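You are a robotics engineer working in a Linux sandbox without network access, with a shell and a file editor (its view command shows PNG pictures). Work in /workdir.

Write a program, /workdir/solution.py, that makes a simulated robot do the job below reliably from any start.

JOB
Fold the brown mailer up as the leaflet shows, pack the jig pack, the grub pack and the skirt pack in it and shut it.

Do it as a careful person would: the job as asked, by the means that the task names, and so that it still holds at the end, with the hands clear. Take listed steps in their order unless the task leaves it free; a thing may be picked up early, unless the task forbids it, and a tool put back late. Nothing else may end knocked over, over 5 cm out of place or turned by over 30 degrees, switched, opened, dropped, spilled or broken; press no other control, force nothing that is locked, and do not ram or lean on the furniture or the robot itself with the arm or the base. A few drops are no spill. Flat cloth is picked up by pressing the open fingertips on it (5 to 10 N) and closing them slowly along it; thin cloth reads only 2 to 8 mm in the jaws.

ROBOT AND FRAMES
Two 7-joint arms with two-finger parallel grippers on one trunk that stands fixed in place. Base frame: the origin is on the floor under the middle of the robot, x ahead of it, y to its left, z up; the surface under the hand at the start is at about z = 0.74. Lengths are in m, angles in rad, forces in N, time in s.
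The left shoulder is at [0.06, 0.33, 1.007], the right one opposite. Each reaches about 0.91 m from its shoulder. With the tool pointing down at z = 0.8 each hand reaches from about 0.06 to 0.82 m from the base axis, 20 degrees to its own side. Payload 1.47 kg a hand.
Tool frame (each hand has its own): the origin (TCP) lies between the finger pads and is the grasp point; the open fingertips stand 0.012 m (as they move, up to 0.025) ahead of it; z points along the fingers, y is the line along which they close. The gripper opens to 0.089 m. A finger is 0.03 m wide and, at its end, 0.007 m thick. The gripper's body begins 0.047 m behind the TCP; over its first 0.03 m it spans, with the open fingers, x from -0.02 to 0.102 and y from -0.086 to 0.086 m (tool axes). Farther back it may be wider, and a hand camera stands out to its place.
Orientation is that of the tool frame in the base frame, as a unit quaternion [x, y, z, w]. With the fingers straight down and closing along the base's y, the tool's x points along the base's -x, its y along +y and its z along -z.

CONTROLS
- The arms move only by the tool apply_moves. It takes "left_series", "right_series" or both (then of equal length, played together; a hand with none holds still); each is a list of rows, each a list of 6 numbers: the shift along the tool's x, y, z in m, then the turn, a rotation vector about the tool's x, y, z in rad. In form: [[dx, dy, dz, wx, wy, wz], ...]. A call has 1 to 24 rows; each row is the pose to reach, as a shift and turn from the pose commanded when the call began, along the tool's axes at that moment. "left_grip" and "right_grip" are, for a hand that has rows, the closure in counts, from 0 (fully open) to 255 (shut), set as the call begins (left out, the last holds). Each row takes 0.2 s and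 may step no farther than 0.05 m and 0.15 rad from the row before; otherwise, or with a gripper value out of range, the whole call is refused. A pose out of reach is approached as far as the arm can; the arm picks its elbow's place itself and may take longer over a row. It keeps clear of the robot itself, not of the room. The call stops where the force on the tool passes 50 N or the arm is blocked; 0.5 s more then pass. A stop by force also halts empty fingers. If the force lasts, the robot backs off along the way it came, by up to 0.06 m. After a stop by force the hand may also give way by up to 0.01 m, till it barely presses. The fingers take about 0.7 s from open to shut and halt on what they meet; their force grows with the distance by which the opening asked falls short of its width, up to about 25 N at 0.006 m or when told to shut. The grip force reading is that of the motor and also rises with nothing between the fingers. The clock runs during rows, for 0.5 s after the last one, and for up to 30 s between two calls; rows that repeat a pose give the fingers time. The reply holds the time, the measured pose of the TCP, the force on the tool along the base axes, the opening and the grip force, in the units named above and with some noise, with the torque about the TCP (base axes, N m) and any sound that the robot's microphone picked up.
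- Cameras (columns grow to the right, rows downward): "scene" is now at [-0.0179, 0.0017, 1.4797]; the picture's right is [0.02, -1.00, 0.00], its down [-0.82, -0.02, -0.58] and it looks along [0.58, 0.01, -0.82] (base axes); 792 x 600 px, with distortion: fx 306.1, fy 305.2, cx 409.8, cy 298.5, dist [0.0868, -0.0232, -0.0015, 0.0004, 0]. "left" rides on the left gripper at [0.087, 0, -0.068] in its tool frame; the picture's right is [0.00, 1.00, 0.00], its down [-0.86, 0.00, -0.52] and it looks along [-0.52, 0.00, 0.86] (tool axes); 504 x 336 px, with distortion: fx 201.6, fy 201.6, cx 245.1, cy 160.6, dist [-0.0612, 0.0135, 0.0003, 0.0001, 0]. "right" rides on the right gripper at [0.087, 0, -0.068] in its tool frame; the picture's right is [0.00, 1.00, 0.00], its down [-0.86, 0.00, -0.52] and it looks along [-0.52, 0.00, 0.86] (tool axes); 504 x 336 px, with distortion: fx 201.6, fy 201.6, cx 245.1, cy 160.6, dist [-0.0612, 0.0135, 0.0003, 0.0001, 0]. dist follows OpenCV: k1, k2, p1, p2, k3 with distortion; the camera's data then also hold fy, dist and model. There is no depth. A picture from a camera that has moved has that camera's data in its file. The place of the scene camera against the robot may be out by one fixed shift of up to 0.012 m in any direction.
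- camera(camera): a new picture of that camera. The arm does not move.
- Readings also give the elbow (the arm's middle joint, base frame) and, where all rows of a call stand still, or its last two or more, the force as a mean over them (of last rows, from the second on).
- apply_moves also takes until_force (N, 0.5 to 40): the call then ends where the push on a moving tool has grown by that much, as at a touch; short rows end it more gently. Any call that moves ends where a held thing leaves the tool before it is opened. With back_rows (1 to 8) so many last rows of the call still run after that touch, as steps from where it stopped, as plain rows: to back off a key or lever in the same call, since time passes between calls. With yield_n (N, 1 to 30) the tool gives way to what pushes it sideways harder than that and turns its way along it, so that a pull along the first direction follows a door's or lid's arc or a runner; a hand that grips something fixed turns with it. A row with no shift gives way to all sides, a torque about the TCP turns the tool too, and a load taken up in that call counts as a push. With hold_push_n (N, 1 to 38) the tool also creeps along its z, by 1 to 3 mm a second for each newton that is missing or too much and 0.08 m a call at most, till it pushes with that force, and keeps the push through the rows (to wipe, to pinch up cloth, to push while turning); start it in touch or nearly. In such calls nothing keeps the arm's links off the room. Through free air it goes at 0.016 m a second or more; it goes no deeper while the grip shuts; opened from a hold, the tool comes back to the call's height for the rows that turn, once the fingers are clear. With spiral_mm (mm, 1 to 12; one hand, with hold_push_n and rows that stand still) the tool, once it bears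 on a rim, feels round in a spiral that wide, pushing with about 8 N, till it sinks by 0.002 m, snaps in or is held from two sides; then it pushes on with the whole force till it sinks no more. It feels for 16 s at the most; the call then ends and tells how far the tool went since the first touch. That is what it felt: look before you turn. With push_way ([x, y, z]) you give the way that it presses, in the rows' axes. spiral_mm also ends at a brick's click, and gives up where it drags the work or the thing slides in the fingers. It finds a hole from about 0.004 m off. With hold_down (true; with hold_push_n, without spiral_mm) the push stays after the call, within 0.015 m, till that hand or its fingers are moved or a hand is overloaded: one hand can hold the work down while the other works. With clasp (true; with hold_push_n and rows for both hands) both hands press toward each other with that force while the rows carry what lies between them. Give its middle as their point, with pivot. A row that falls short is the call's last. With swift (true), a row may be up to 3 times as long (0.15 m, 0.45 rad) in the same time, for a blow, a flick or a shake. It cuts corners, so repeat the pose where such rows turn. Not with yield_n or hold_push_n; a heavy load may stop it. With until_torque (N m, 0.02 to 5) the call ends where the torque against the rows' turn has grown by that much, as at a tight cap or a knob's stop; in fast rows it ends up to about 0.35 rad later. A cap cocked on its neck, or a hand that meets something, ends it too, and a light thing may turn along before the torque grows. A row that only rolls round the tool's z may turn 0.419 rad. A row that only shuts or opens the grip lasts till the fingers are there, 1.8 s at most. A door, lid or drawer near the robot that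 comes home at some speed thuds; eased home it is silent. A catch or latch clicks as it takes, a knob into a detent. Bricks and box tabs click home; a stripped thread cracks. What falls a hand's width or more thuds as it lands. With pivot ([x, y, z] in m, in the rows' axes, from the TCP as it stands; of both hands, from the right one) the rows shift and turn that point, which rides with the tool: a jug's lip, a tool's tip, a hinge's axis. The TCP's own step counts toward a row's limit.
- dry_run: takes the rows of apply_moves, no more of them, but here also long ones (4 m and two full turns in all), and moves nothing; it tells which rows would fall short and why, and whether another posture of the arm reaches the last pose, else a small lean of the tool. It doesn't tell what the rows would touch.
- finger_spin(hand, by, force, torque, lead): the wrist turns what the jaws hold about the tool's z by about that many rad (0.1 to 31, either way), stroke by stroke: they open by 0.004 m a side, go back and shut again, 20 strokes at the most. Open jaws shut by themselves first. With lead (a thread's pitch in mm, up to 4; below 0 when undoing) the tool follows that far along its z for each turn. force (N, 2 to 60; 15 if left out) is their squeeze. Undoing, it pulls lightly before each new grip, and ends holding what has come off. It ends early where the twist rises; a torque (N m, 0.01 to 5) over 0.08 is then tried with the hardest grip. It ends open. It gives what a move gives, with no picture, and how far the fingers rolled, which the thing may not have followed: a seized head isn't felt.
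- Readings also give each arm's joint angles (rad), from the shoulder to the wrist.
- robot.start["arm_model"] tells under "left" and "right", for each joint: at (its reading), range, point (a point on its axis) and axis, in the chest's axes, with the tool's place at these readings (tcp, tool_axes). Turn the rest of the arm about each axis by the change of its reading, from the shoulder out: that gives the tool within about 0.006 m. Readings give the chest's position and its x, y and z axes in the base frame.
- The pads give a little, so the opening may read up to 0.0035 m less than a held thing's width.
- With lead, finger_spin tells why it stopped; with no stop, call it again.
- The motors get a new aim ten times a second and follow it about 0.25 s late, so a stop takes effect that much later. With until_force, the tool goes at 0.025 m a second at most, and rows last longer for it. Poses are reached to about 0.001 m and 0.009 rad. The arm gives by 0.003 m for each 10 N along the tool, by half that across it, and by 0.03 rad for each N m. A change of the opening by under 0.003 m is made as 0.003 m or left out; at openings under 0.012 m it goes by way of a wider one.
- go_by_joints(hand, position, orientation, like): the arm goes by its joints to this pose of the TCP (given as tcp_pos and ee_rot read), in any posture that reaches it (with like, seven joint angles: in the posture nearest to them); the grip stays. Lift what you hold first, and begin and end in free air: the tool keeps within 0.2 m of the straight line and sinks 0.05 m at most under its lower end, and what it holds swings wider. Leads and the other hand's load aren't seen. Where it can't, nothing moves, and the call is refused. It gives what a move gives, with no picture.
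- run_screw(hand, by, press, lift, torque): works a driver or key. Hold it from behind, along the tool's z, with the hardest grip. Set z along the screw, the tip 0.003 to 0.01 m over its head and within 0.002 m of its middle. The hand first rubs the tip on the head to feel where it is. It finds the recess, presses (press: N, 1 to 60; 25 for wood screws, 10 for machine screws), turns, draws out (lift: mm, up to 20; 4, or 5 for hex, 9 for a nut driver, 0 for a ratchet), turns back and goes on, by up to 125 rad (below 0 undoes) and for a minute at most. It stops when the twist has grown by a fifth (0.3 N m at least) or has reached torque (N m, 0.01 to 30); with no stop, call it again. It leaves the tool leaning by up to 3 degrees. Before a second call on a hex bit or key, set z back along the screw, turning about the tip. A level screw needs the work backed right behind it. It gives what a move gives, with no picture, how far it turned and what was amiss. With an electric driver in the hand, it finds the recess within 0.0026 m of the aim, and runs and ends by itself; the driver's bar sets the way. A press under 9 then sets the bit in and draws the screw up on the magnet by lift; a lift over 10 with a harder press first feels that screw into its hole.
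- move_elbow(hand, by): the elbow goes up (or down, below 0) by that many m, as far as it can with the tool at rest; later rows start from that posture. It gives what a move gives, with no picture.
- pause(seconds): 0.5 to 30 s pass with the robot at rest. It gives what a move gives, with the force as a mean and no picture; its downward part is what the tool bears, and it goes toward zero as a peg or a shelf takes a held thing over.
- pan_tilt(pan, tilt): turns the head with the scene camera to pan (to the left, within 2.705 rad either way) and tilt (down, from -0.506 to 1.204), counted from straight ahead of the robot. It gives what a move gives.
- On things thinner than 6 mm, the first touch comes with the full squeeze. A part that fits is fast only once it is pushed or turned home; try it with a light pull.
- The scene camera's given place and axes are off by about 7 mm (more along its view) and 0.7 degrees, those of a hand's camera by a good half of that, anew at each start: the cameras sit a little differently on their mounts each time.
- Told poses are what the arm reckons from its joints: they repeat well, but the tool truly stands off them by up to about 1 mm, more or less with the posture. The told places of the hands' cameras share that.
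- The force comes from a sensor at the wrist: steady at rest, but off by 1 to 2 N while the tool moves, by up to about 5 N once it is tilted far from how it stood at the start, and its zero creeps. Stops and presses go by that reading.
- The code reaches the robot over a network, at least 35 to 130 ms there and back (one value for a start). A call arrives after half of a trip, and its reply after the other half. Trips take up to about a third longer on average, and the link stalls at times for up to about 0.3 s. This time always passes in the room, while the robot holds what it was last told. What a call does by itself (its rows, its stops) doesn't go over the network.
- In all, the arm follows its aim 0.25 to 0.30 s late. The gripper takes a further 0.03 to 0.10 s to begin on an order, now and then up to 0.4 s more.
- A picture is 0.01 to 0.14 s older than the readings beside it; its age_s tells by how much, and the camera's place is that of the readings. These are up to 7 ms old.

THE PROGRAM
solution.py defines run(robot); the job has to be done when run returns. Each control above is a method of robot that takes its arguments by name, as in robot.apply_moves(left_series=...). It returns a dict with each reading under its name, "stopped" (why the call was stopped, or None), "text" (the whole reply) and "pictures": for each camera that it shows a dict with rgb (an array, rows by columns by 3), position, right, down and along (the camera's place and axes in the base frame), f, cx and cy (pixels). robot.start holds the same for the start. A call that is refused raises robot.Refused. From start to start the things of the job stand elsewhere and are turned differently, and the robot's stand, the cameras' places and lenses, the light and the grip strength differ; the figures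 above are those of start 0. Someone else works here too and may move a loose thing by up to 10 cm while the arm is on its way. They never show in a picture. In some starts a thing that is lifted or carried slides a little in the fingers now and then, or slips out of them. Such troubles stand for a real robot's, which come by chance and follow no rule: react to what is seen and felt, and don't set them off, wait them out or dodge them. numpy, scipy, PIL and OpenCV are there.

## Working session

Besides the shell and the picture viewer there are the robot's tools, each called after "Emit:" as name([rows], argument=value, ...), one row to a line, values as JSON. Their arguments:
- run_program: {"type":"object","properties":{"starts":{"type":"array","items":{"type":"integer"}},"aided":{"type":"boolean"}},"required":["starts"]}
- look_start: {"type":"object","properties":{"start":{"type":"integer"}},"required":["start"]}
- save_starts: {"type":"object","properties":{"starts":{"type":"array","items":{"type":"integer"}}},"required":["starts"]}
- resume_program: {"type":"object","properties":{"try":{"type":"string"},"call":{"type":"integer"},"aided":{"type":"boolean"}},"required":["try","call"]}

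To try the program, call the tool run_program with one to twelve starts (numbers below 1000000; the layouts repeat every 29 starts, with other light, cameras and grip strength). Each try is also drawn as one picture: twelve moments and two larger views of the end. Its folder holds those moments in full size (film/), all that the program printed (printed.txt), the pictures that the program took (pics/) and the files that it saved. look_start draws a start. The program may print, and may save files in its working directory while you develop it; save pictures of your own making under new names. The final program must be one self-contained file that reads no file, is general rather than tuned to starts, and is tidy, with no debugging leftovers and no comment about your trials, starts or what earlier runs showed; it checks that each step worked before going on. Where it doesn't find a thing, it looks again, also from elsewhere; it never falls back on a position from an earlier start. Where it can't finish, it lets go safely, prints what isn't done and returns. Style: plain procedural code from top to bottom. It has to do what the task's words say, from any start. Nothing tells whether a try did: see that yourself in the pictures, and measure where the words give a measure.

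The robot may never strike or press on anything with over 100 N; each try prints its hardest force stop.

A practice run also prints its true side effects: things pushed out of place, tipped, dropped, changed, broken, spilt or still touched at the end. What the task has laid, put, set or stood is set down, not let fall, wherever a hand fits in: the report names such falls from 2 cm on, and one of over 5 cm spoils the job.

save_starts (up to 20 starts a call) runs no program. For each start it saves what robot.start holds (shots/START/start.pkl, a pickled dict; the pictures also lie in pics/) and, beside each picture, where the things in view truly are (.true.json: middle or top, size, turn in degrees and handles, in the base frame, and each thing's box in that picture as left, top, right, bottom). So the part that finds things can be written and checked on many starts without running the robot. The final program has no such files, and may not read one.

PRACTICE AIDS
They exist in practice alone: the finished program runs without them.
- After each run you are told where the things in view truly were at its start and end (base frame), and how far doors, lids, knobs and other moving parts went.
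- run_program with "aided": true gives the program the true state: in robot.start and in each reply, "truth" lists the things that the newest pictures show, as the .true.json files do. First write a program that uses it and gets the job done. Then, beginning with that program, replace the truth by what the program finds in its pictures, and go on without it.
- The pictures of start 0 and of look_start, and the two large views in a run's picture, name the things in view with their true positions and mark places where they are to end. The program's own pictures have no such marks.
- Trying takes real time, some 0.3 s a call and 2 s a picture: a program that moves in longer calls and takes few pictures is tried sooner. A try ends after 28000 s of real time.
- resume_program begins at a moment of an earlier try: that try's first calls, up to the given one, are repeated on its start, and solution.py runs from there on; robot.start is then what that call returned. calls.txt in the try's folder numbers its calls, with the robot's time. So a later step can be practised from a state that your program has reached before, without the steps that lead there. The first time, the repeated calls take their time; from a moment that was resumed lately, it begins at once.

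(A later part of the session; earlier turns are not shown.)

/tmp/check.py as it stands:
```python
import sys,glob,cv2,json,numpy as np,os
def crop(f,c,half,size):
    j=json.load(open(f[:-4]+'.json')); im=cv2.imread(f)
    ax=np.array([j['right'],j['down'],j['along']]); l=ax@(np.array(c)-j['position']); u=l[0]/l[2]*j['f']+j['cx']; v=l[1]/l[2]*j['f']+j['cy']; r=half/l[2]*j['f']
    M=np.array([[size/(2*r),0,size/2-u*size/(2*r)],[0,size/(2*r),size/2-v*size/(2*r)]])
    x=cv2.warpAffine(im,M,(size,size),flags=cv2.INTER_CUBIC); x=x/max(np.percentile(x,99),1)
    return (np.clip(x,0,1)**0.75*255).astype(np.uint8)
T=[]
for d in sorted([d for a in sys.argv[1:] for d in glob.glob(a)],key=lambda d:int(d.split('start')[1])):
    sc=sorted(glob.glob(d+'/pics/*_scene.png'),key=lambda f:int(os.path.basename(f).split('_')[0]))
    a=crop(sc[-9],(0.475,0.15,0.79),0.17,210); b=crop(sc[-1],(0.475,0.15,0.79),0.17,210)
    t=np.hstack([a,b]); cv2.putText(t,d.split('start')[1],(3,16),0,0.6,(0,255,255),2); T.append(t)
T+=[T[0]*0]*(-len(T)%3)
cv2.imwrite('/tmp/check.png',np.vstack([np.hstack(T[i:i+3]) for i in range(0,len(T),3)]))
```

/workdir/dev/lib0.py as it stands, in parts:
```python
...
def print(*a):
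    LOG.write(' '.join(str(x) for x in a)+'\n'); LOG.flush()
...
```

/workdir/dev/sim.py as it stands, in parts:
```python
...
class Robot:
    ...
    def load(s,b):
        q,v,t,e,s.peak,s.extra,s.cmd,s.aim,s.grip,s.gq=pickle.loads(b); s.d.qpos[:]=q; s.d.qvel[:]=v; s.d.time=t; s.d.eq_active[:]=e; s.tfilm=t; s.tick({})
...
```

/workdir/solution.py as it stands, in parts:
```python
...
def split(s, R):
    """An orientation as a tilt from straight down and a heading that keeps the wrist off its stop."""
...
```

View /tmp/check.png

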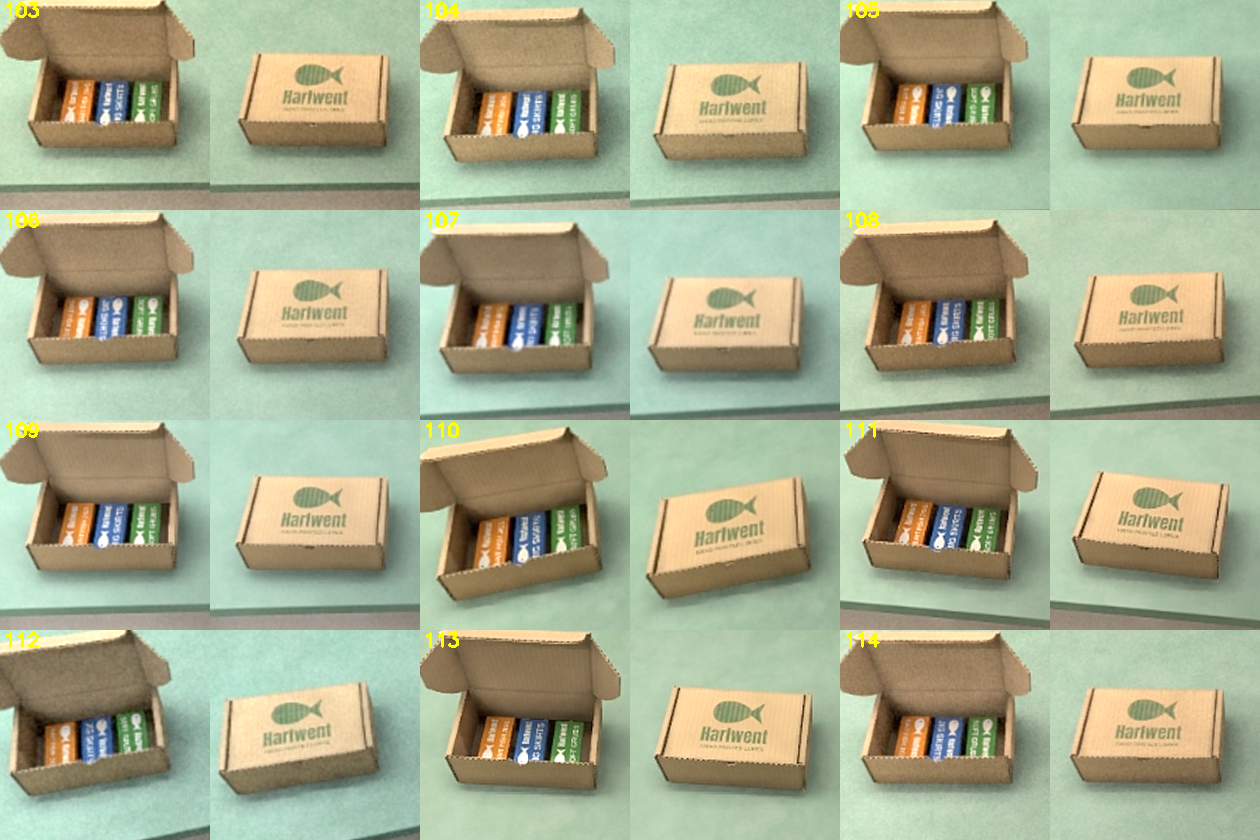

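Emit:
run_program(starts=[115,116,117,118,130,40417,512345,987654], aided=false)

```text
start 115: the program ran to its end; ended at 816 s after 564 calls; force stops 0; side effects: none; picture: runs/070_start115/film.png
truly, at the start (base frame, m): brown mailer middle [0.502, 0.177, 0.741], turned -127.0 degrees; jig pack middle [0.643, -0.239, 0.76], turned 55.0 degrees; brown mailer inside top [0.505, 0.175, 0.743], turned -127.0 degrees; grub pack middle [0.574, -0.198, 0.76], turned 58.0 degrees; skirt pack middle [0.506, -0.156, 0.76], turned 62.0 degrees; brown mailer right outer wall middle [0.414, 0.062, 0.741], turned to 0.0 degrees (shut 90.0, open 0.0); brown mailer right front ear middle [0.339, 0.131, 0.741], turned to -0.0 degrees (shut 90.0, open 0.0); brown mailer right wall top middle [0.39, 0.03, 0.741], turned to 0.0 degrees (shut 90.0, open 0.0); brown mailer front wall middle [0.42, 0.239, 0.741], turned to 0.0 degrees (shut 90.0, open 0.0); brown mailer right back ear middle [0.501, 0.008, 0.741], turned to 0.0 degrees (shut 90.0, open 0.0); brown mailer back wall middle [0.584, 0.115, 0.741], turned to -0.0 degrees (shut 90.0, open 0.0); brown mailer right inner wall middle [0.366, -0.002, 0.741], turned to 0.0 degrees (shut 90.0, open 0.0); order board middle [0.574, -0.198, 0.746], turned 58.0 degrees; brown mailer left outer wall middle [0.59, 0.292, 0.741], turned to 0.0 degrees (shut 90.0, open 0.0); brown mailer left front ear middle [0.503, 0.346, 0.741], turned to -0.0 degrees (shut 90.0, open 0.0); brown mailer right lid wing middle [0.59, -0.046, 0.741], turned to 0.0 degrees (shut 90.0, open 0.0)
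truly, at the end (base frame, m): brown mailer right wall top middle [0.478, 0.048, 0.815], turned to 83.2 degrees (shut 90.0, open 0.0); brown mailer left wall top middle [0.485, 0.258, 0.815], turned to 83.2 degrees (shut 90.0, open 0.0); brown mailer right lid wing middle [0.479, 0.056, 0.784], turned to 89.2 degrees (shut 90.0, open 0.0); brown mailer right outer wall middle [0.478, 0.045, 0.778], turned to 89.7 degrees (shut 90.0, open 0.0); brown mailer right inner wall middle [0.478, 0.052, 0.779], turned to 96.2 degrees (shut 90.0, open 0.0); brown mailer left lid wing middle [0.486, 0.25, 0.784], turned to 89.2 degrees (shut 90.0, open 0.0); brown mailer left outer wall middle [0.485, 0.262, 0.778], turned to 89.7 degrees (shut 90.0, open 0.0); brown mailer left inner wall middle [0.485, 0.255, 0.779], turned to 96.2 degrees (shut 90.0, open 0.0); brown mailer lid middle [0.482, 0.153, 0.812], turned to 91.4 degrees (shut 90.0, open 0.0); brown mailer back wall middle [0.547, 0.151, 0.778], turned to 91.0 degrees (shut 90.0, open 0.0); brown mailer front wall middle [0.415, 0.156, 0.778], turned to 89.5 degrees (shut 90.0, open 0.0); order board middle [0.589, -0.204, 0.746], turned 54.0 degrees
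truly, parts that move: brown mailer right outer wall turns from 90 (shut) to 0 (open) degrees: 0 at the start, -2.2 to 90.1 on the way, 89.7 at the end; brown mailer right front ear turns from 90 (shut) to 0 (open) degrees: -0 at the start, -21.3 to 161.4 on the way, 89.6 at the end; brown mailer right wall top turns from 90 (shut) to 0 (open) degrees: 0 at the start, -0.5 to 99.1 on the way, 83.2 at the end; brown mailer front wall turns from 90 (shut) to 0 (open) degrees: 0 at the start, 0 to 144.4 on the way, 89.5 at the end; brown mailer right back ear turns from 90 (shut) to 0 (open) degrees: 0 at the start, -2.5 to 156 on the way, 89.6 at the end; brown mailer back wall turns from 90 (shut) to 0 (open) degrees: -0 at the start, -0.9 to 136.2 on the way, 91 at the end; brown mailer right inner wall turns from 90 (shut) to 0 (open) degrees: 0 at the start, -0.3 to 109.5 on the way, 96.2 at the end; brown mailer left outer wall turns from 90 (shut) to 0 (open) degrees: 0 at the start, 0 to 90 on the way, 89.7 at the end
The mailer is folded, packed and shut.

start 116: the program ran to its end; ended at 825 s after 542 calls; force stops 0; side effects: none; picture: runs/070_start116/film.png
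truly, at the start (base frame, m): brown mailer middle [0.48, 0.195, 0.741], turned -107.0 degrees; jig pack middle [0.478, -0.304, 0.76], turned -36.0 degrees; brown mailer inside top [0.484, 0.194, 0.743], turned -107.0 degrees; grub pack middle [0.521, -0.237, 0.76], turned -33.0 degrees; skirt pack middle [0.565, -0.17, 0.76], turned -30.0 degrees; brown mailer front wall middle [0.382, 0.225, 0.741], turned to 0.0 degrees (shut 90.0, open 0.0); brown mailer right outer wall middle [0.438, 0.056, 0.741], turned to 0.0 degrees (shut 90.0, open 0.0); brown mailer right front ear middle [0.343, 0.096, 0.741], turned to -0.0 degrees (shut 90.0, open 0.0); brown mailer right wall top middle [0.426, 0.018, 0.741], turned to 0.0 degrees (shut 90.0, open 0.0); brown mailer back wall middle [0.579, 0.165, 0.741], turned to -0.0 degrees (shut 90.0, open 0.0); brown mailer right back ear middle [0.538, 0.036, 0.741], turned to 0.0 degrees (shut 90.0, open 0.0); brown mailer right inner wall middle [0.414, -0.019, 0.741], turned to 0.0 degrees (shut 90.0, open 0.0); order board middle [0.521, -0.237, 0.746], turned -33.0 degrees; brown mailer left outer wall middle [0.522, 0.334, 0.741], turned to 0.0 degrees (shut 90.0, open 0.0); brown mailer left front ear middle [0.422, 0.354, 0.741], turned to -0.0 degrees (shut 90.0, open 0.0); brown mailer left back ear middle [0.617, 0.294, 0.741], turned to 0.0 degrees (shut 90.0, open 0.0)
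truly, at the end (base frame, m): brown mailer right wall top middle [0.47, 0.046, 0.815], turned to 81.9 degrees (shut 90.0, open 0.0); brown mailer left wall top middle [0.476, 0.256, 0.815], turned to 85.2 degrees (shut 90.0, open 0.0); brown mailer right lid wing middle [0.471, 0.054, 0.785], turned to 89.2 degrees (shut 90.0, open 0.0); brown mailer right outer wall middle [0.47, 0.043, 0.778], turned to 89.7 degrees (shut 90.0, open 0.0); brown mailer right inner wall middle [0.47, 0.05, 0.779], turned to 97.5 degrees (shut 90.0, open 0.0); brown mailer left lid wing middle [0.476, 0.248, 0.785], turned to 89.2 degrees (shut 90.0, open 0.0); brown mailer left outer wall middle [0.476, 0.26, 0.778], turned to 89.6 degrees (shut 90.0, open 0.0); brown mailer left inner wall middle [0.476, 0.252, 0.779], turned to 94.2 degrees (shut 90.0, open 0.0); brown mailer lid middle [0.473, 0.151, 0.812], turned to 90.9 degrees (shut 90.0, open 0.0); brown mailer back wall middle [0.539, 0.149, 0.778], turned to 91.0 degrees (shut 90.0, open 0.0); brown mailer front wall middle [0.406, 0.153, 0.778], turned to 89.5 degrees (shut 90.0, open 0.0); order board middle [0.521, -0.237, 0.746], turned -33.0 degrees
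truly, parts that move: brown mailer front wall turns from 90 (shut) to 0 (open) degrees: 0 at the start, 0 to 140.2 on the way, 89.5 at the end; brown mailer right outer wall turns from 90 (shut) to 0 (open) degrees: 0 at the start, -2.2 to 90.3 on the way, 89.7 at the end; brown mailer right front ear turns from 90 (shut) to 0 (open) degrees: -0 at the start, -10.6 to 162.3 on the way, 89.6 at the end; brown mailer right wall top turns from 90 (shut) to 0 (open) degrees: 0 at the start, -0.5 to 97.6 on the way, 81.9 at the end; brown mailer back wall turns from 90 (shut) to 0 (open) degrees: -0 at the start, -0 to 143.1 on the way, 91 at the end; brown mailer right back ear turns from 90 (shut) to 0 (open) degrees: 0 at the start, -14.9 to 155.4 on the way, 89.6 at the end; brown mailer right inner wall turns from 90 (shut) to 0 (open) degrees: 0 at the start, -0.3 to 109.9 on the way, 97.5 at the end; brown mailer left outer wall turns from 90 (shut) to 0 (open) degrees: 0 at the start, 0 to 90.3 on the way, 89.6 at the end
The mailer is folded, packed and shut.

start 117: the program ran to its end; ended at 790 s after 543 calls; force stops 0; side effects: none; picture: runs/070_start117/film.png
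truly, at the start (base frame, m): brown mailer middle [0.476, 0.17, 0.741], turned -90.0 degrees; jig pack middle [0.393, -0.324, 0.76], turned -45.0 degrees; brown mailer inside top [0.48, 0.17, 0.743], turned -90.0 degrees; grub pack middle [0.446, -0.264, 0.76], turned -42.0 degrees; skirt pack middle [0.499, -0.204, 0.76], turned -38.0 degrees; brown mailer front wall middle [0.373, 0.17, 0.741], turned to 0.0 degrees (shut 90.0, open 0.0); brown mailer right front ear middle [0.374, 0.035, 0.741], turned to -0.0 degrees (shut 90.0, open 0.0); brown mailer right outer wall middle [0.476, 0.025, 0.741], turned to 0.0 degrees (shut 90.0, open 0.0); brown mailer back wall middle [0.579, 0.17, 0.741], turned to -0.0 degrees (shut 90.0, open 0.0); brown mailer left front ear middle [0.374, 0.305, 0.741], turned to -0.0 degrees (shut 90.0, open 0.0); brown mailer left outer wall middle [0.476, 0.315, 0.741], turned to 0.0 degrees (shut 90.0, open 0.0); order board middle [0.446, -0.264, 0.746], turned -42.0 degrees; brown mailer right wall top middle [0.476, -0.015, 0.741], turned to 0.0 degrees (shut 90.0, open 0.0); brown mailer right back ear middle [0.578, 0.035, 0.741], turned to 0.0 degrees (shut 90.0, open 0.0); brown mailer left wall top middle [0.476, 0.355, 0.741], turned to 0.0 degrees (shut 90.0, open 0.0); brown mailer left back ear middle [0.578, 0.305, 0.741], turned to 0.0 degrees (shut 90.0, open 0.0)
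truly, at the end (base frame, m): brown mailer right wall top middle [0.473, 0.045, 0.815], turned to 82.3 degrees (shut 90.0, open 0.0); brown mailer left wall top middle [0.481, 0.255, 0.815], turned to 84.5 degrees (shut 90.0, open 0.0); brown mailer right lid wing middle [0.474, 0.053, 0.784], turned to 89.2 degrees (shut 90.0, open 0.0); brown mailer right outer wall middle [0.473, 0.042, 0.778], turned to 89.7 degrees (shut 90.0, open 0.0); brown mailer right inner wall middle [0.473, 0.049, 0.779], turned to 97.1 degrees (shut 90.0, open 0.0); brown mailer left lid wing middle [0.481, 0.248, 0.784], turned to 89.2 degrees (shut 90.0, open 0.0); brown mailer left outer wall middle [0.481, 0.259, 0.778], turned to 89.7 degrees (shut 90.0, open 0.0); brown mailer left inner wall middle [0.481, 0.252, 0.779], turned to 94.9 degrees (shut 90.0, open 0.0); brown mailer lid middle [0.477, 0.15, 0.812], turned to 91.4 degrees (shut 90.0, open 0.0); brown mailer back wall middle [0.543, 0.148, 0.778], turned to 91.0 degrees (shut 90.0, open 0.0); brown mailer front wall middle [0.41, 0.153, 0.778], turned to 89.5 degrees (shut 90.0, open 0.0); order board middle [0.446, -0.264, 0.746], turned -42.0 degrees
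truly, parts that move: brown mailer front wall turns from 90 (shut) to 0 (open) degrees: 0 at the start, 0 to 142.1 on the way, 89.5 at the end; brown mailer right front ear turns from 90 (shut) to 0 (open) degrees: -0 at the start, -14.7 to 161.6 on the way, 89.6 at the end; brown mailer right outer wall turns from 90 (shut) to 0 (open) degrees: 0 at the start, -2.3 to 90.3 on the way, 89.7 at the end; brown mailer back wall turns from 90 (shut) to 0 (open) degrees: -0 at the start, -0 to 132.5 on the way, 91 at the end; brown mailer left front ear turns from 90 (shut) to 0 (open) degrees: -0 at the start, -14.7 to 162.5 on the way, 89.6 at the end; brown mailer left outer wall turns from 90 (shut) to 0 (open) degrees: 0 at the start, 0 to 90.3 on the way, 89.7 at the end; brown mailer right wall top turns from 90 (shut) to 0 (open) degrees: 0 at the start, -0.3 to 98.8 on the way, 82.3 at the end; brown mailer right back ear turns from 90 (shut) to 0 (open) degrees: 0 at the start, 0 to 152.6 on the way, 89.6 at the end
The mailer is folded, packed and shut.

start 118: the program ran to its end; ended at 898 s after 605 calls; force stops 0; side effects: none; picture: runs/070_start118/film.png
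truly, at the start (base frame, m): brown mailer middle [0.571, 0.018, 0.741], turned -54.0 degrees; jig pack middle [0.603, -0.317, 0.76], turned 94.0 degrees; brown mailer inside top [0.574, 0.021, 0.743], turned -54.0 degrees; grub pack middle [0.524, -0.327, 0.76], turned 97.0 degrees; skirt pack middle [0.444, -0.337, 0.76], turned 100.0 degrees; brown mailer front wall middle [0.488, -0.042, 0.741], turned to 0.0 degrees (shut 90.0, open 0.0); brown mailer left front ear middle [0.409, 0.068, 0.741], turned to -0.0 degrees (shut 90.0, open 0.0); brown mailer left outer wall middle [0.486, 0.135, 0.741], turned to 0.0 degrees (shut 90.0, open 0.0); brown mailer left wall top middle [0.462, 0.168, 0.741], turned to 0.0 degrees (shut 90.0, open 0.0); brown mailer left inner wall middle [0.439, 0.2, 0.741], turned to 0.0 degrees (shut 90.0, open 0.0); order board middle [0.524, -0.327, 0.746], turned 97.0 degrees; brown mailer right front ear middle [0.568, -0.151, 0.741], turned to -0.0 degrees (shut 90.0, open 0.0); brown mailer back wall middle [0.654, 0.079, 0.741], turned to -0.0 degrees (shut 90.0, open 0.0); brown mailer left back ear middle [0.574, 0.187, 0.741], turned to 0.0 degrees (shut 90.0, open 0.0); brown mailer right outer wall middle [0.656, -0.099, 0.741], turned to 0.0 degrees (shut 90.0, open 0.0); brown mailer right wall top middle [0.68, -0.131, 0.741], turned to 0.0 degrees (shut 90.0, open 0.0)
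truly, at the end (base frame, m): brown mailer right wall top middle [0.474, 0.045, 0.815], turned to 82.9 degrees (shut 90.0, open 0.0); brown mailer left wall top middle [0.479, 0.255, 0.815], turned to 83.6 degrees (shut 90.0, open 0.0); brown mailer right lid wing middle [0.475, 0.052, 0.784], turned to 89.2 degrees (shut 90.0, open 0.0); brown mailer right outer wall middle [0.474, 0.041, 0.778], turned to 89.7 degrees (shut 90.0, open 0.0); brown mailer right inner wall middle [0.474, 0.048, 0.779], turned to 96.5 degrees (shut 90.0, open 0.0); brown mailer left lid wing middle [0.48, 0.247, 0.784], turned to 89.2 degrees (shut 90.0, open 0.0); brown mailer left outer wall middle [0.479, 0.258, 0.778], turned to 89.7 degrees (shut 90.0, open 0.0); brown mailer left inner wall middle [0.479, 0.251, 0.779], turned to 95.8 degrees (shut 90.0, open 0.0); brown mailer lid middle [0.477, 0.15, 0.812], turned to 91.5 degrees (shut 90.0, open 0.0); brown mailer back wall middle [0.542, 0.148, 0.778], turned to 91.0 degrees (shut 90.0, open 0.0); brown mailer front wall middle [0.41, 0.151, 0.778], turned to 89.5 degrees (shut 90.0, open 0.0); order board middle [0.524, -0.327, 0.746], turned 97.0 degrees; blue t-shirt middle [0.753, 0.588, 0.77], its own corners (two of the hem, then the upper outer ends) [[0.788, 0.7, 0.743], [0.696, 0.592, 0.742], [0.711, 0.579, 0.754], [0.828, 0.626, 0.741]], the middle of its top edge [0.725, 0.525, 0.745], 19% lying open
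truly, parts that move: brown mailer front wall turns from 90 (shut) to 0 (open) degrees: 0 at the start, 0 to 143.5 on the way, 89.5 at the end; brown mailer left front ear turns from 90 (shut) to 0 (open) degrees: -0 at the start, -19 to 164.2 on the way, 89.6 at the end; brown mailer left outer wall turns from 90 (shut) to 0 (open) degrees: 0 at the start, 0 to 90 on the way, 89.7 at the end; brown mailer left wall top turns from 90 (shut) to 0 (open) degrees: 0 at the start, -0.1 to 98.1 on the way, 83.6 at the end; brown mailer left inner wall turns from 90 (shut) to 0 (open) degrees: 0 at the start, 0 to 109.1 on the way, 95.8 at the end; brown mailer right front ear turns from 90 (shut) to 0 (open) degrees: -0 at the start, -19 to 162.6 on the way, 89.6 at the end; brown mailer back wall turns from 90 (shut) to 0 (open) degrees: -0 at the start, -0 to 141.6 on the way, 91 at the end; brown mailer left back ear turns from 90 (shut) to 0 (open) degrees: 0 at the start, -11.6 to 154.1 on the way, 89.6 at the end
The mailer is folded, packed and shut.

start 130: the program ran to its end; ended at 838 s after 560 calls; force stops 0; side effects: none; picture: runs/070_start130/film.png
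truly, at the start (base frame, m): brown mailer middle [0.602, 0.224, 0.741], turned -144.0 degrees; jig pack middle [0.506, -0.274, 0.76], turned -84.0 degrees; brown mailer inside top [0.604, 0.221, 0.743], turned -144.0 degrees; grub pack middle [0.585, -0.261, 0.76], turned -81.0 degrees; skirt pack middle [0.664, -0.248, 0.76], turned -77.0 degrees; brown mailer right front ear middle [0.433, 0.228, 0.741], turned to -0.0 degrees (shut 90.0, open 0.0); brown mailer right outer wall middle [0.484, 0.14, 0.741], turned to 0.0 degrees (shut 90.0, open 0.0); brown mailer right wall top middle [0.451, 0.117, 0.741], turned to 0.0 degrees (shut 90.0, open 0.0); brown mailer right inner wall middle [0.42, 0.094, 0.741], turned to 0.0 degrees (shut 90.0, open 0.0); brown mailer front wall middle [0.542, 0.308, 0.741], turned to 0.0 degrees (shut 90.0, open 0.0); brown mailer right back ear middle [0.551, 0.063, 0.741], turned to 0.0 degrees (shut 90.0, open 0.0); order board middle [0.585, -0.261, 0.746], turned -81.0 degrees; brown mailer back wall middle [0.662, 0.14, 0.741], turned to -0.0 degrees (shut 90.0, open 0.0); brown mailer right lid wing middle [0.62, -0.015, 0.741], turned to 0.0 degrees (shut 90.0, open 0.0); brown mailer left front ear middle [0.653, 0.385, 0.741], turned to -0.0 degrees (shut 90.0, open 0.0); brown mailer left outer wall middle [0.72, 0.308, 0.741], turned to 0.0 degrees (shut 90.0, open 0.0)
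truly, at the end (base frame, m): brown mailer right wall top middle [0.471, 0.046, 0.815], turned to 84.0 degrees (shut 90.0, open 0.0); brown mailer left wall top middle [0.477, 0.256, 0.815], turned to 84.5 degrees (shut 90.0, open 0.0); brown mailer right lid wing middle [0.472, 0.054, 0.784], turned to 89.2 degrees (shut 90.0, open 0.0); brown mailer right outer wall middle [0.471, 0.042, 0.778], turned to 89.7 degrees (shut 90.0, open 0.0); brown mailer right inner wall middle [0.471, 0.05, 0.779], turned to 95.4 degrees (shut 90.0, open 0.0); brown mailer left lid wing middle [0.477, 0.248, 0.784], turned to 89.2 degrees (shut 90.0, open 0.0); brown mailer left outer wall middle [0.477, 0.259, 0.778], turned to 89.7 degrees (shut 90.0, open 0.0); brown mailer left inner wall middle [0.477, 0.252, 0.779], turned to 94.9 degrees (shut 90.0, open 0.0); brown mailer lid middle [0.474, 0.151, 0.812], turned to 91.4 degrees (shut 90.0, open 0.0); brown mailer back wall middle [0.54, 0.149, 0.778], turned to 91.0 degrees (shut 90.0, open 0.0); brown mailer front wall middle [0.407, 0.153, 0.778], turned to 89.5 degrees (shut 90.0, open 0.0); order board middle [0.585, -0.261, 0.746], turned -81.0 degrees
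truly, parts that move: brown mailer right front ear turns from 90 (shut) to 0 (open) degrees: -0 at the start, -18.3 to 163.9 on the way, 89.6 at the end; brown mailer right outer wall turns from 90 (shut) to 0 (open) degrees: 0 at the start, -2.2 to 90 on the way, 89.7 at the end; brown mailer right wall top turns from 90 (shut) to 0 (open) degrees: 0 at the start, -0.5 to 98.8 on the way, 84 at the end; brown mailer right inner wall turns from 90 (shut) to 0 (open) degrees: 0 at the start, -0.2 to 109.6 on the way, 95.4 at the end; brown mailer front wall turns from 90 (shut) to 0 (open) degrees: 0 at the start, 0 to 143.2 on the way, 89.5 at the end; brown mailer right back ear turns from 90 (shut) to 0 (open) degrees: 0 at the start, -6.4 to 154.2 on the way, 89.6 at the end; brown mailer back wall turns from 90 (shut) to 0 (open) degrees: -0 at the start, -0.1 to 138.8 on the way, 91 at the end; brown mailer right lid wing turns from 90 (shut) to 0 (open) degrees: 0 at the start, -0.2 to 95.8 on the way, 89.2 at the end
The mailer is folded, packed and shut.

start 40417: the program ran to its end; ended at 882 s after 562 calls; force stops 0; side effects: none; picture: runs/070_start40417/film.png
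truly, at the start (base frame, m): brown mailer middle [0.542, 0.263, 0.741], turned -78.0 degrees; jig pack middle [0.542, -0.303, 0.76], turned -47.0 degrees; brown mailer inside top [0.546, 0.264, 0.743], turned -78.0 degrees; grub pack middle [0.597, -0.245, 0.76], turned -44.0 degrees; skirt pack middle [0.652, -0.187, 0.76], turned -41.0 degrees; brown mailer front wall middle [0.441, 0.242, 0.741], turned to 0.0 degrees (shut 90.0, open 0.0); brown mailer left front ear middle [0.414, 0.374, 0.741], turned to -0.0 degrees (shut 90.0, open 0.0); brown mailer left outer wall middle [0.512, 0.405, 0.741], turned to 0.0 degrees (shut 90.0, open 0.0); brown mailer back wall middle [0.643, 0.285, 0.741], turned to -0.0 degrees (shut 90.0, open 0.0); brown mailer right front ear middle [0.47, 0.11, 0.741], turned to -0.0 degrees (shut 90.0, open 0.0); brown mailer right outer wall middle [0.572, 0.121, 0.741], turned to 0.0 degrees (shut 90.0, open 0.0); brown mailer left wall top middle [0.504, 0.444, 0.741], turned to 0.0 degrees (shut 90.0, open 0.0); brown mailer left back ear middle [0.614, 0.416, 0.741], turned to 0.0 degrees (shut 90.0, open 0.0); order board middle [0.597, -0.245, 0.746], turned -44.0 degrees; brown mailer right wall top middle [0.58, 0.082, 0.741], turned to 0.0 degrees (shut 90.0, open 0.0); brown mailer right back ear middle [0.669, 0.152, 0.741], turned to 0.0 degrees (shut 90.0, open 0.0)
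truly, at the end (base frame, m): brown mailer right wall top middle [0.475, 0.045, 0.815], turned to 84.0 degrees (shut 90.0, open 0.0); brown mailer left wall top middle [0.48, 0.255, 0.815], turned to 85.0 degrees (shut 90.0, open 0.0); brown mailer right lid wing middle [0.476, 0.053, 0.785], turned to 89.2 degrees (shut 90.0, open 0.0); brown mailer right outer wall middle [0.475, 0.042, 0.778], turned to 89.7 degrees (shut 90.0, open 0.0); brown mailer right inner wall middle [0.475, 0.049, 0.779], turned to 95.4 degrees (shut 90.0, open 0.0); brown mailer left lid wing middle [0.48, 0.248, 0.785], turned to 89.2 degrees (shut 90.0, open 0.0); brown mailer left outer wall middle [0.48, 0.259, 0.778], turned to 89.6 degrees (shut 90.0, open 0.0); brown mailer left inner wall middle [0.48, 0.252, 0.779], turned to 94.4 degrees (shut 90.0, open 0.0); brown mailer lid middle [0.478, 0.15, 0.812], turned to 90.9 degrees (shut 90.0, open 0.0); brown mailer back wall middle [0.543, 0.149, 0.778], turned to 91.0 degrees (shut 90.0, open 0.0); brown mailer front wall middle [0.411, 0.152, 0.778], turned to 89.5 degrees (shut 90.0, open 0.0); order board middle [0.597, -0.245, 0.746], turned -44.0 degrees
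truly, parts that move: brown mailer front wall turns from 90 (shut) to 0 (open) degrees: 0 at the start, 0 to 142.1 on the way, 89.5 at the end; brown mailer left front ear turns from 90 (shut) to 0 (open) degrees: -0 at the start, -14.6 to 162.7 on the way, 89.6 at the end; brown mailer left outer wall turns from 90 (shut) to 0 (open) degrees: 0 at the start, 0 to 90.3 on the way, 89.6 at the end; brown mailer back wall turns from 90 (shut) to 0 (open) degrees: -0 at the start, -0 to 142.7 on the way, 91 at the end; brown mailer right front ear turns from 90 (shut) to 0 (open) degrees: -0 at the start, -14.6 to 166 on the way, 89.6 at the end; brown mailer right outer wall turns from 90 (shut) to 0 (open) degrees: 0 at the start, -2.2 to 90.3 on the way, 89.7 at the end; brown mailer left wall top turns from 90 (shut) to 0 (open) degrees: 0 at the start, 0 to 98.9 on the way, 85 at the end; brown mailer left back ear turns from 90 (shut) to 0 (open) degrees: 0 at the start, -14.1 to 154.6 on the way, 89.6 at the end
The mailer is folded, packed and shut.

start 512345: the program ran to its end; ended at 890 s after 604 calls; force stops 0; side effects: none; picture: runs/070_start512345/film.png
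truly, at the start (base frame, m): brown mailer middle [0.571, 0.018, 0.741], turned -54.0 degrees; jig pack middle [0.603, -0.317, 0.76], turned 94.0 degrees; brown mailer inside top [0.574, 0.021, 0.743], turned -54.0 degrees; grub pack middle [0.524, -0.327, 0.76], turned 97.0 degrees; skirt pack middle [0.444, -0.337, 0.76], turned 100.0 degrees; order board middle [0.524, -0.327, 0.746], turned 97.0 degrees; brown mailer left front ear middle [0.409, 0.068, 0.741], turned to -0.0 degrees (shut 90.0, open 0.0); brown mailer right front ear middle [0.568, -0.151, 0.741], turned to -0.0 degrees (shut 90.0, open 0.0); brown mailer front wall middle [0.488, -0.042, 0.741], turned to 0.0 degrees (shut 90.0, open 0.0); brown mailer left outer wall middle [0.486, 0.135, 0.741], turned to 0.0 degrees (shut 90.0, open 0.0); brown mailer left wall top middle [0.462, 0.168, 0.741], turned to 0.0 degrees (shut 90.0, open 0.0); brown mailer left inner wall middle [0.439, 0.2, 0.741], turned to 0.0 degrees (shut 90.0, open 0.0); brown mailer right wall top middle [0.68, -0.131, 0.741], turned to 0.0 degrees (shut 90.0, open 0.0); brown mailer right outer wall middle [0.656, -0.099, 0.741], turned to 0.0 degrees (shut 90.0, open 0.0); brown mailer right inner wall middle [0.703, -0.163, 0.741], turned to 0.0 degrees (shut 90.0, open 0.0); brown mailer left back ear middle [0.574, 0.187, 0.741], turned to 0.0 degrees (shut 90.0, open 0.0)
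truly, at the end (base frame, m): brown mailer right wall top middle [0.474, 0.046, 0.815], turned to 83.6 degrees (shut 90.0, open 0.0); brown mailer left wall top middle [0.481, 0.256, 0.815], turned to 84.1 degrees (shut 90.0, open 0.0); brown mailer right lid wing middle [0.475, 0.054, 0.785], turned to 89.2 degrees (shut 90.0, open 0.0); brown mailer right outer wall middle [0.474, 0.043, 0.778], turned to 89.7 degrees (shut 90.0, open 0.0); brown mailer right inner wall middle [0.474, 0.05, 0.779], turned to 95.8 degrees (shut 90.0, open 0.0); brown mailer left lid wing middle [0.481, 0.249, 0.785], turned to 89.2 degrees (shut 90.0, open 0.0); brown mailer left outer wall middle [0.481, 0.26, 0.778], turned to 89.7 degrees (shut 90.0, open 0.0); brown mailer left inner wall middle [0.481, 0.253, 0.779], turned to 95.3 degrees (shut 90.0, open 0.0); brown mailer lid middle [0.478, 0.151, 0.812], turned to 90.9 degrees (shut 90.0, open 0.0); brown mailer back wall middle [0.543, 0.149, 0.778], turned to 91.0 degrees (shut 90.0, open 0.0); brown mailer front wall middle [0.411, 0.153, 0.778], turned to 89.5 degrees (shut 90.0, open 0.0); order board middle [0.524, -0.327, 0.746], turned 97.0 degrees; blue t-shirt middle [0.753, 0.588, 0.77], its own corners (two of the hem, then the upper outer ends) [[0.788, 0.7, 0.743], [0.696, 0.592, 0.742], [0.711, 0.579, 0.754], [0.828, 0.626, 0.741]], the middle of its top edge [0.725, 0.525, 0.745], 19% lying open
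truly, parts that move: brown mailer left front ear turns from 90 (shut) to 0 (open) degrees: -0 at the start, -15.9 to 161.6 on the way, 89.6 at the end; brown mailer right front ear turns from 90 (shut) to 0 (open) degrees: -0 at the start, -15.9 to 164.7 on the way, 89.6 at the end; brown mailer front wall turns from 90 (shut) to 0 (open) degrees: 0 at the start, 0 to 142.4 on the way, 89.5 at the end; brown mailer left outer wall turns from 90 (shut) to 0 (open) degrees: 0 at the start, 0 to 90 on the way, 89.7 at the end; brown mailer left wall top turns from 90 (shut) to 0 (open) degrees: 0 at the start, -0.1 to 98.3 on the way, 84.1 at the end; brown mailer left inner wall turns from 90 (shut) to 0 (open) degrees: 0 at the start, 0 to 110.3 on the way, 95.3 at the end; brown mailer right wall top turns from 90 (shut) to 0 (open) degrees: 0 at the start, -0.5 to 98.4 on the way, 83.6 at the end; brown mailer right outer wall turns from 90 (shut) to 0 (open) degrees: 0 at the start, -2.2 to 90.3 on the way, 89.7 at the end
The mailer is folded, packed and shut.

start 987654: the program ran to its end; ended at 817 s after 544 calls; force stops 0; side effects: none; picture: runs/070_start987654/film.png
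truly, at the start (base frame, m): brown mailer middle [0.476, 0.17, 0.741], turned -90.0 degrees; jig pack middle [0.393, -0.324, 0.76], turned -45.0 degrees; brown mailer inside top [0.48, 0.17, 0.743], turned -90.0 degrees; grub pack middle [0.446, -0.264, 0.76], turned -42.0 degrees; skirt pack middle [0.499, -0.204, 0.76], turned -38.0 degrees; brown mailer back wall middle [0.579, 0.17, 0.741], turned to -0.0 degrees (shut 90.0, open 0.0); brown mailer left back ear middle [0.578, 0.305, 0.741], turned to 0.0 degrees (shut 90.0, open 0.0); brown mailer left outer wall middle [0.476, 0.315, 0.741], turned to 0.0 degrees (shut 90.0, open 0.0); brown mailer lid middle [0.68, 0.17, 0.741], turned to 0.0 degrees (shut 90.0, open 0.0); brown mailer left wall top middle [0.476, 0.355, 0.741], turned to 0.0 degrees (shut 90.0, open 0.0); brown mailer front wall middle [0.373, 0.17, 0.741], turned to 0.0 degrees (shut 90.0, open 0.0); brown mailer left lid wing middle [0.681, 0.295, 0.741], turned to 0.0 degrees (shut 90.0, open 0.0); brown mailer right back ear middle [0.578, 0.035, 0.741], turned to 0.0 degrees (shut 90.0, open 0.0); brown mailer left front ear middle [0.374, 0.305, 0.741], turned to -0.0 degrees (shut 90.0, open 0.0); brown mailer right outer wall middle [0.476, 0.025, 0.741], turned to 0.0 degrees (shut 90.0, open 0.0); brown mailer left inner wall middle [0.476, 0.394, 0.741], turned to 0.0 degrees (shut 90.0, open 0.0)
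truly, at the end (base frame, m): brown mailer right wall top middle [0.47, 0.045, 0.815], turned to 83.8 degrees (shut 90.0, open 0.0); brown mailer left wall top middle [0.475, 0.256, 0.815], turned to 84.4 degrees (shut 90.0, open 0.0); brown mailer right lid wing middle [0.471, 0.053, 0.785], turned to 89.2 degrees (shut 90.0, open 0.0); brown mailer right outer wall middle [0.47, 0.042, 0.778], turned to 89.7 degrees (shut 90.0, open 0.0); brown mailer right inner wall middle [0.47, 0.049, 0.779], turned to 95.6 degrees (shut 90.0, open 0.0); brown mailer left lid wing middle [0.475, 0.248, 0.785], turned to 89.2 degrees (shut 90.0, open 0.0); brown mailer left outer wall middle [0.475, 0.259, 0.778], turned to 89.7 degrees (shut 90.0, open 0.0); brown mailer left inner wall middle [0.475, 0.252, 0.779], turned to 95.0 degrees (shut 90.0, open 0.0); brown mailer lid middle [0.473, 0.151, 0.812], turned to 90.9 degrees (shut 90.0, open 0.0); brown mailer back wall middle [0.539, 0.149, 0.778], turned to 91.0 degrees (shut 90.0, open 0.0); brown mailer front wall middle [0.406, 0.152, 0.778], turned to 89.5 degrees (shut 90.0, open 0.0); order board middle [0.446, -0.264, 0.746], turned -42.0 degrees
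truly, parts that move: brown mailer back wall turns from 90 (shut) to 0 (open) degrees: -0 at the start, -0 to 134.7 on the way, 91 at the end; brown mailer left back ear turns from 90 (shut) to 0 (open) degrees: 0 at the start, -0.7 to 152.7 on the way, 89.6 at the end; brown mailer left outer wall turns from 90 (shut) to 0 (open) degrees: 0 at the start, 0 to 90 on the way, 89.7 at the end; brown mailer lid turns from 90 (shut) to 0 (open) degrees: 0 at the start, -1 to 91.5 on the way, 90.9 at the end; brown mailer left wall top turns from 90 (shut) to 0 (open) degrees: 0 at the start, 0 to 98.8 on the way, 84.4 at the end; brown mailer front wall turns from 90 (shut) to 0 (open) degrees: 0 at the start, 0 to 142.3 on the way, 89.5 at the end; brown mailer left lid wing turns from 90 (shut) to 0 (open) degrees: 0 at the start, -0.2 to 95.3 on the way, 89.2 at the end; brown mailer right back ear turns from 90 (shut) to 0 (open) degrees: 0 at the start, -0.7 to 153.4 on the way, 89.6 at the end
The mailer is folded, packed and shut.
```

```bash
cd /workdir; python /tmp/check.py 'runs/070_*'; cat runs/070_*/printed.txt | sort | uniq -c
python - <<'E'
import glob,os
for d in sorted(glob.glob('runs/06[89]_*')+glob.glob('runs/070_*'),key=lambda d:int(d.split('start')[1])):
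    n={c:len(glob.glob(d+'/pics/*_%s.png'%c)) for c in('scene','left','right')}
    print(d.split('start')[1],n['scene'],n['right']-n['left'],end=' | ')
E
echo; grep -ih -E "slip|slid|left the" runs/06[89]_*/calls.txt runs/070_*/calls.txt | head -3
grep -n -E "open\(|truth|note\(|import " solution.py; cmp solution.py runs/070_start115/solution.py && echo "same file"
```

```text
      8 The mailer is folded, packed and shut.
90 47 10 | 91 48 9 | 92 48 11 | 93 50 11 | 94 46 9 | 95 46 9 | 96 48 9 | 97 46 9 | 98 50 9 | 99 46 9 | 100 48 10 | 102 48 11 | 103 46 9 | 104 46 9 | 105 48 9 | 106 49 10 | 107 47 10 | 108 48 9 | 109 46 9 | 110 48 9 | 111 46 9 | 112 48 9 | 113 46 9 | 114 48 9 | 115 48 9 | 116 46 9 | 117 46 9 | 118 52 9 | 130 48 9 | 40417 48 9 | 512345 53 10 | 987654 46 9 | 
6:import re
7:from contextlib import suppress
9:import cv2
10:import numpy as np
11:from scipy.spatial.transform import Rotation as Rot
same file
```

View /tmp/check.png

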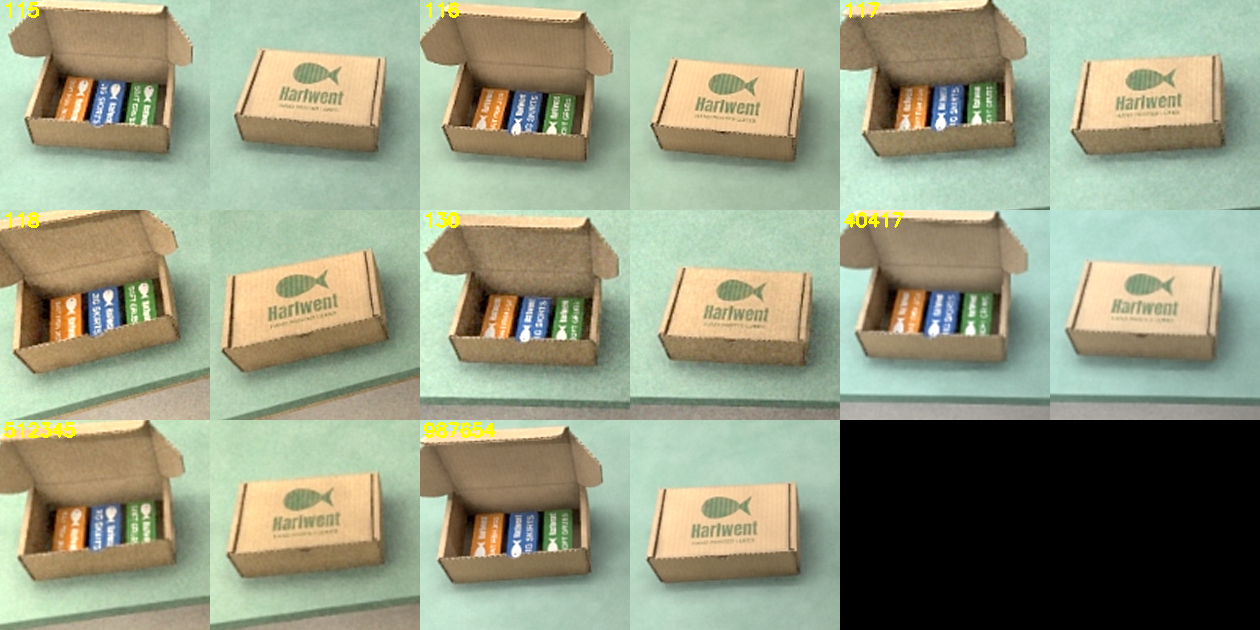

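View /workdir/runs/070_start115/film.png

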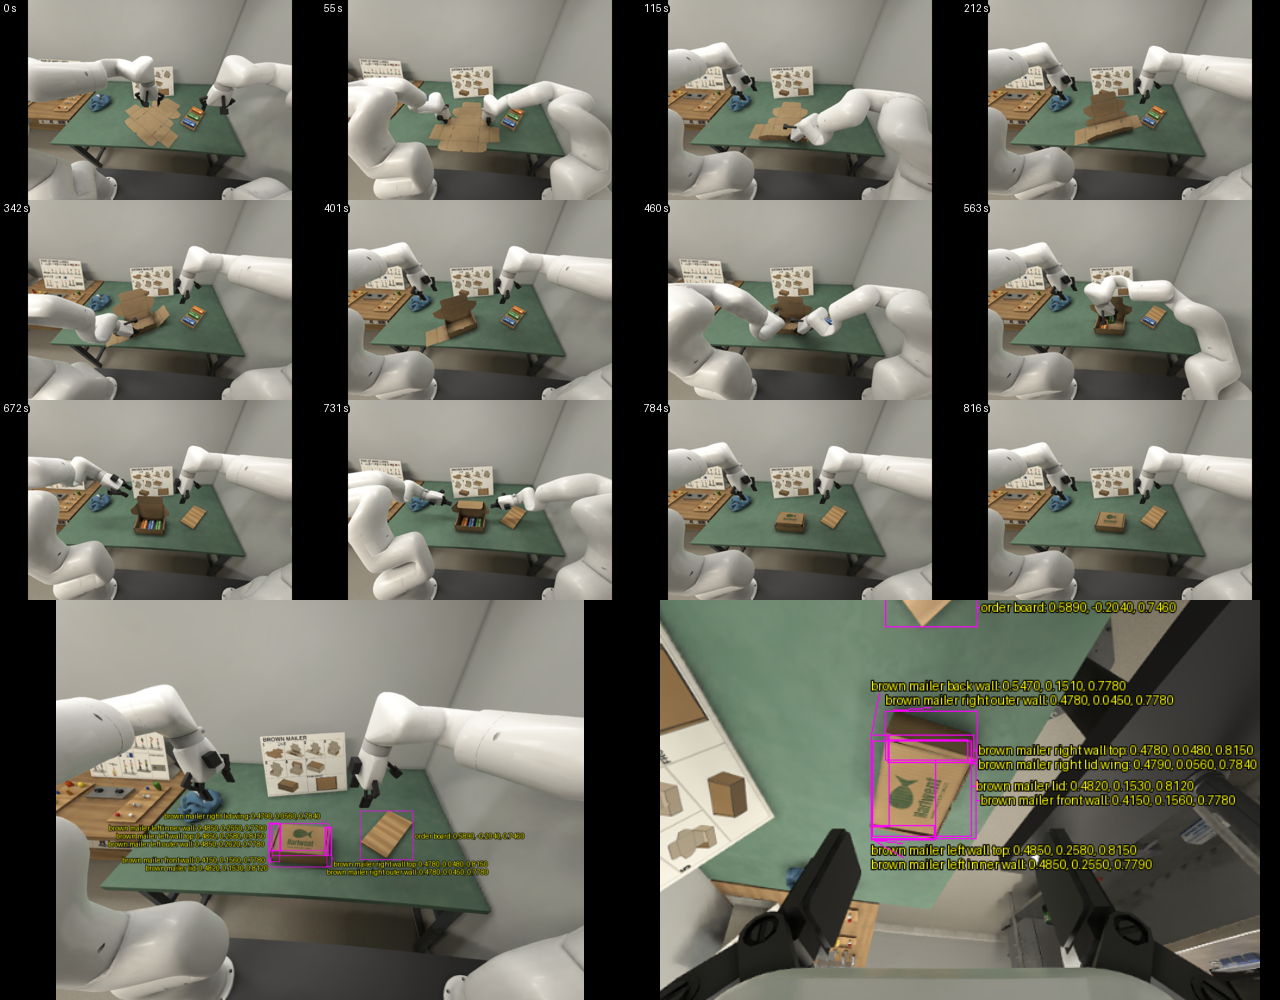

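```bash
cd /workdir; python - <<'E'
import glob,os,json,cv2,numpy as np
d='runs/070_start115'
sc=sorted(glob.glob(d+'/pics/*_scene.png'),key=lambda f:int(os.path.basename(f).split('_')[0]))
T=[]
for f in sc[1:25]:
    j=json.load(open(f[:-4]+'.json')); im=cv2.imread(f); ax=np.array([j['right'],j['down'],j['along']])
    l=ax@(np.array((0.52,-0.1,0.76))-j['position']); u=l[0]/l[2]*j['f']+j['cx']; v=l[1]/l[2]*j['f']+j['cy']; r=0.24/l[2]*j['f']; S=200
    x=cv2.warpAffine(im,np.array([[S/2/r,0,S/2-u*S/2/r],[0,S/2/r,S/2-v*S/2/r]]),(S,S),flags=cv2.INTER_CUBIC)
    x=np.clip((x/255.)**0.7*290,0,255).astype(np.uint8); cv2.drawMarker(x,(118,96),(0,0,255),0,200,1); cv2.putText(x,os.path.basename(f)[:3],(3,14),0,0.5,(0,255,255),1); T.append(x)
cv2.imwrite('/tmp/b.png',np.vstack([np.hstack(T[i:i+6]) for i in range(0,24,6)]))
E
```

```text
(no output)
```

View /tmp/b.png

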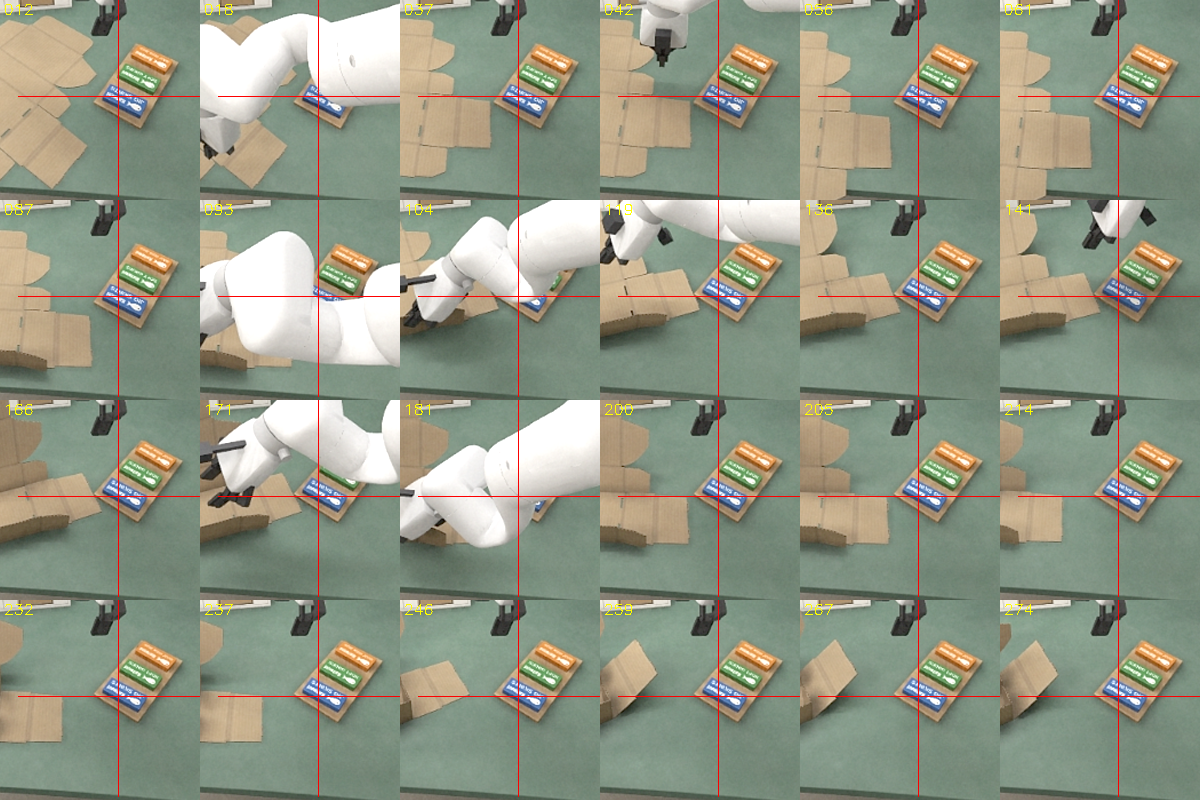

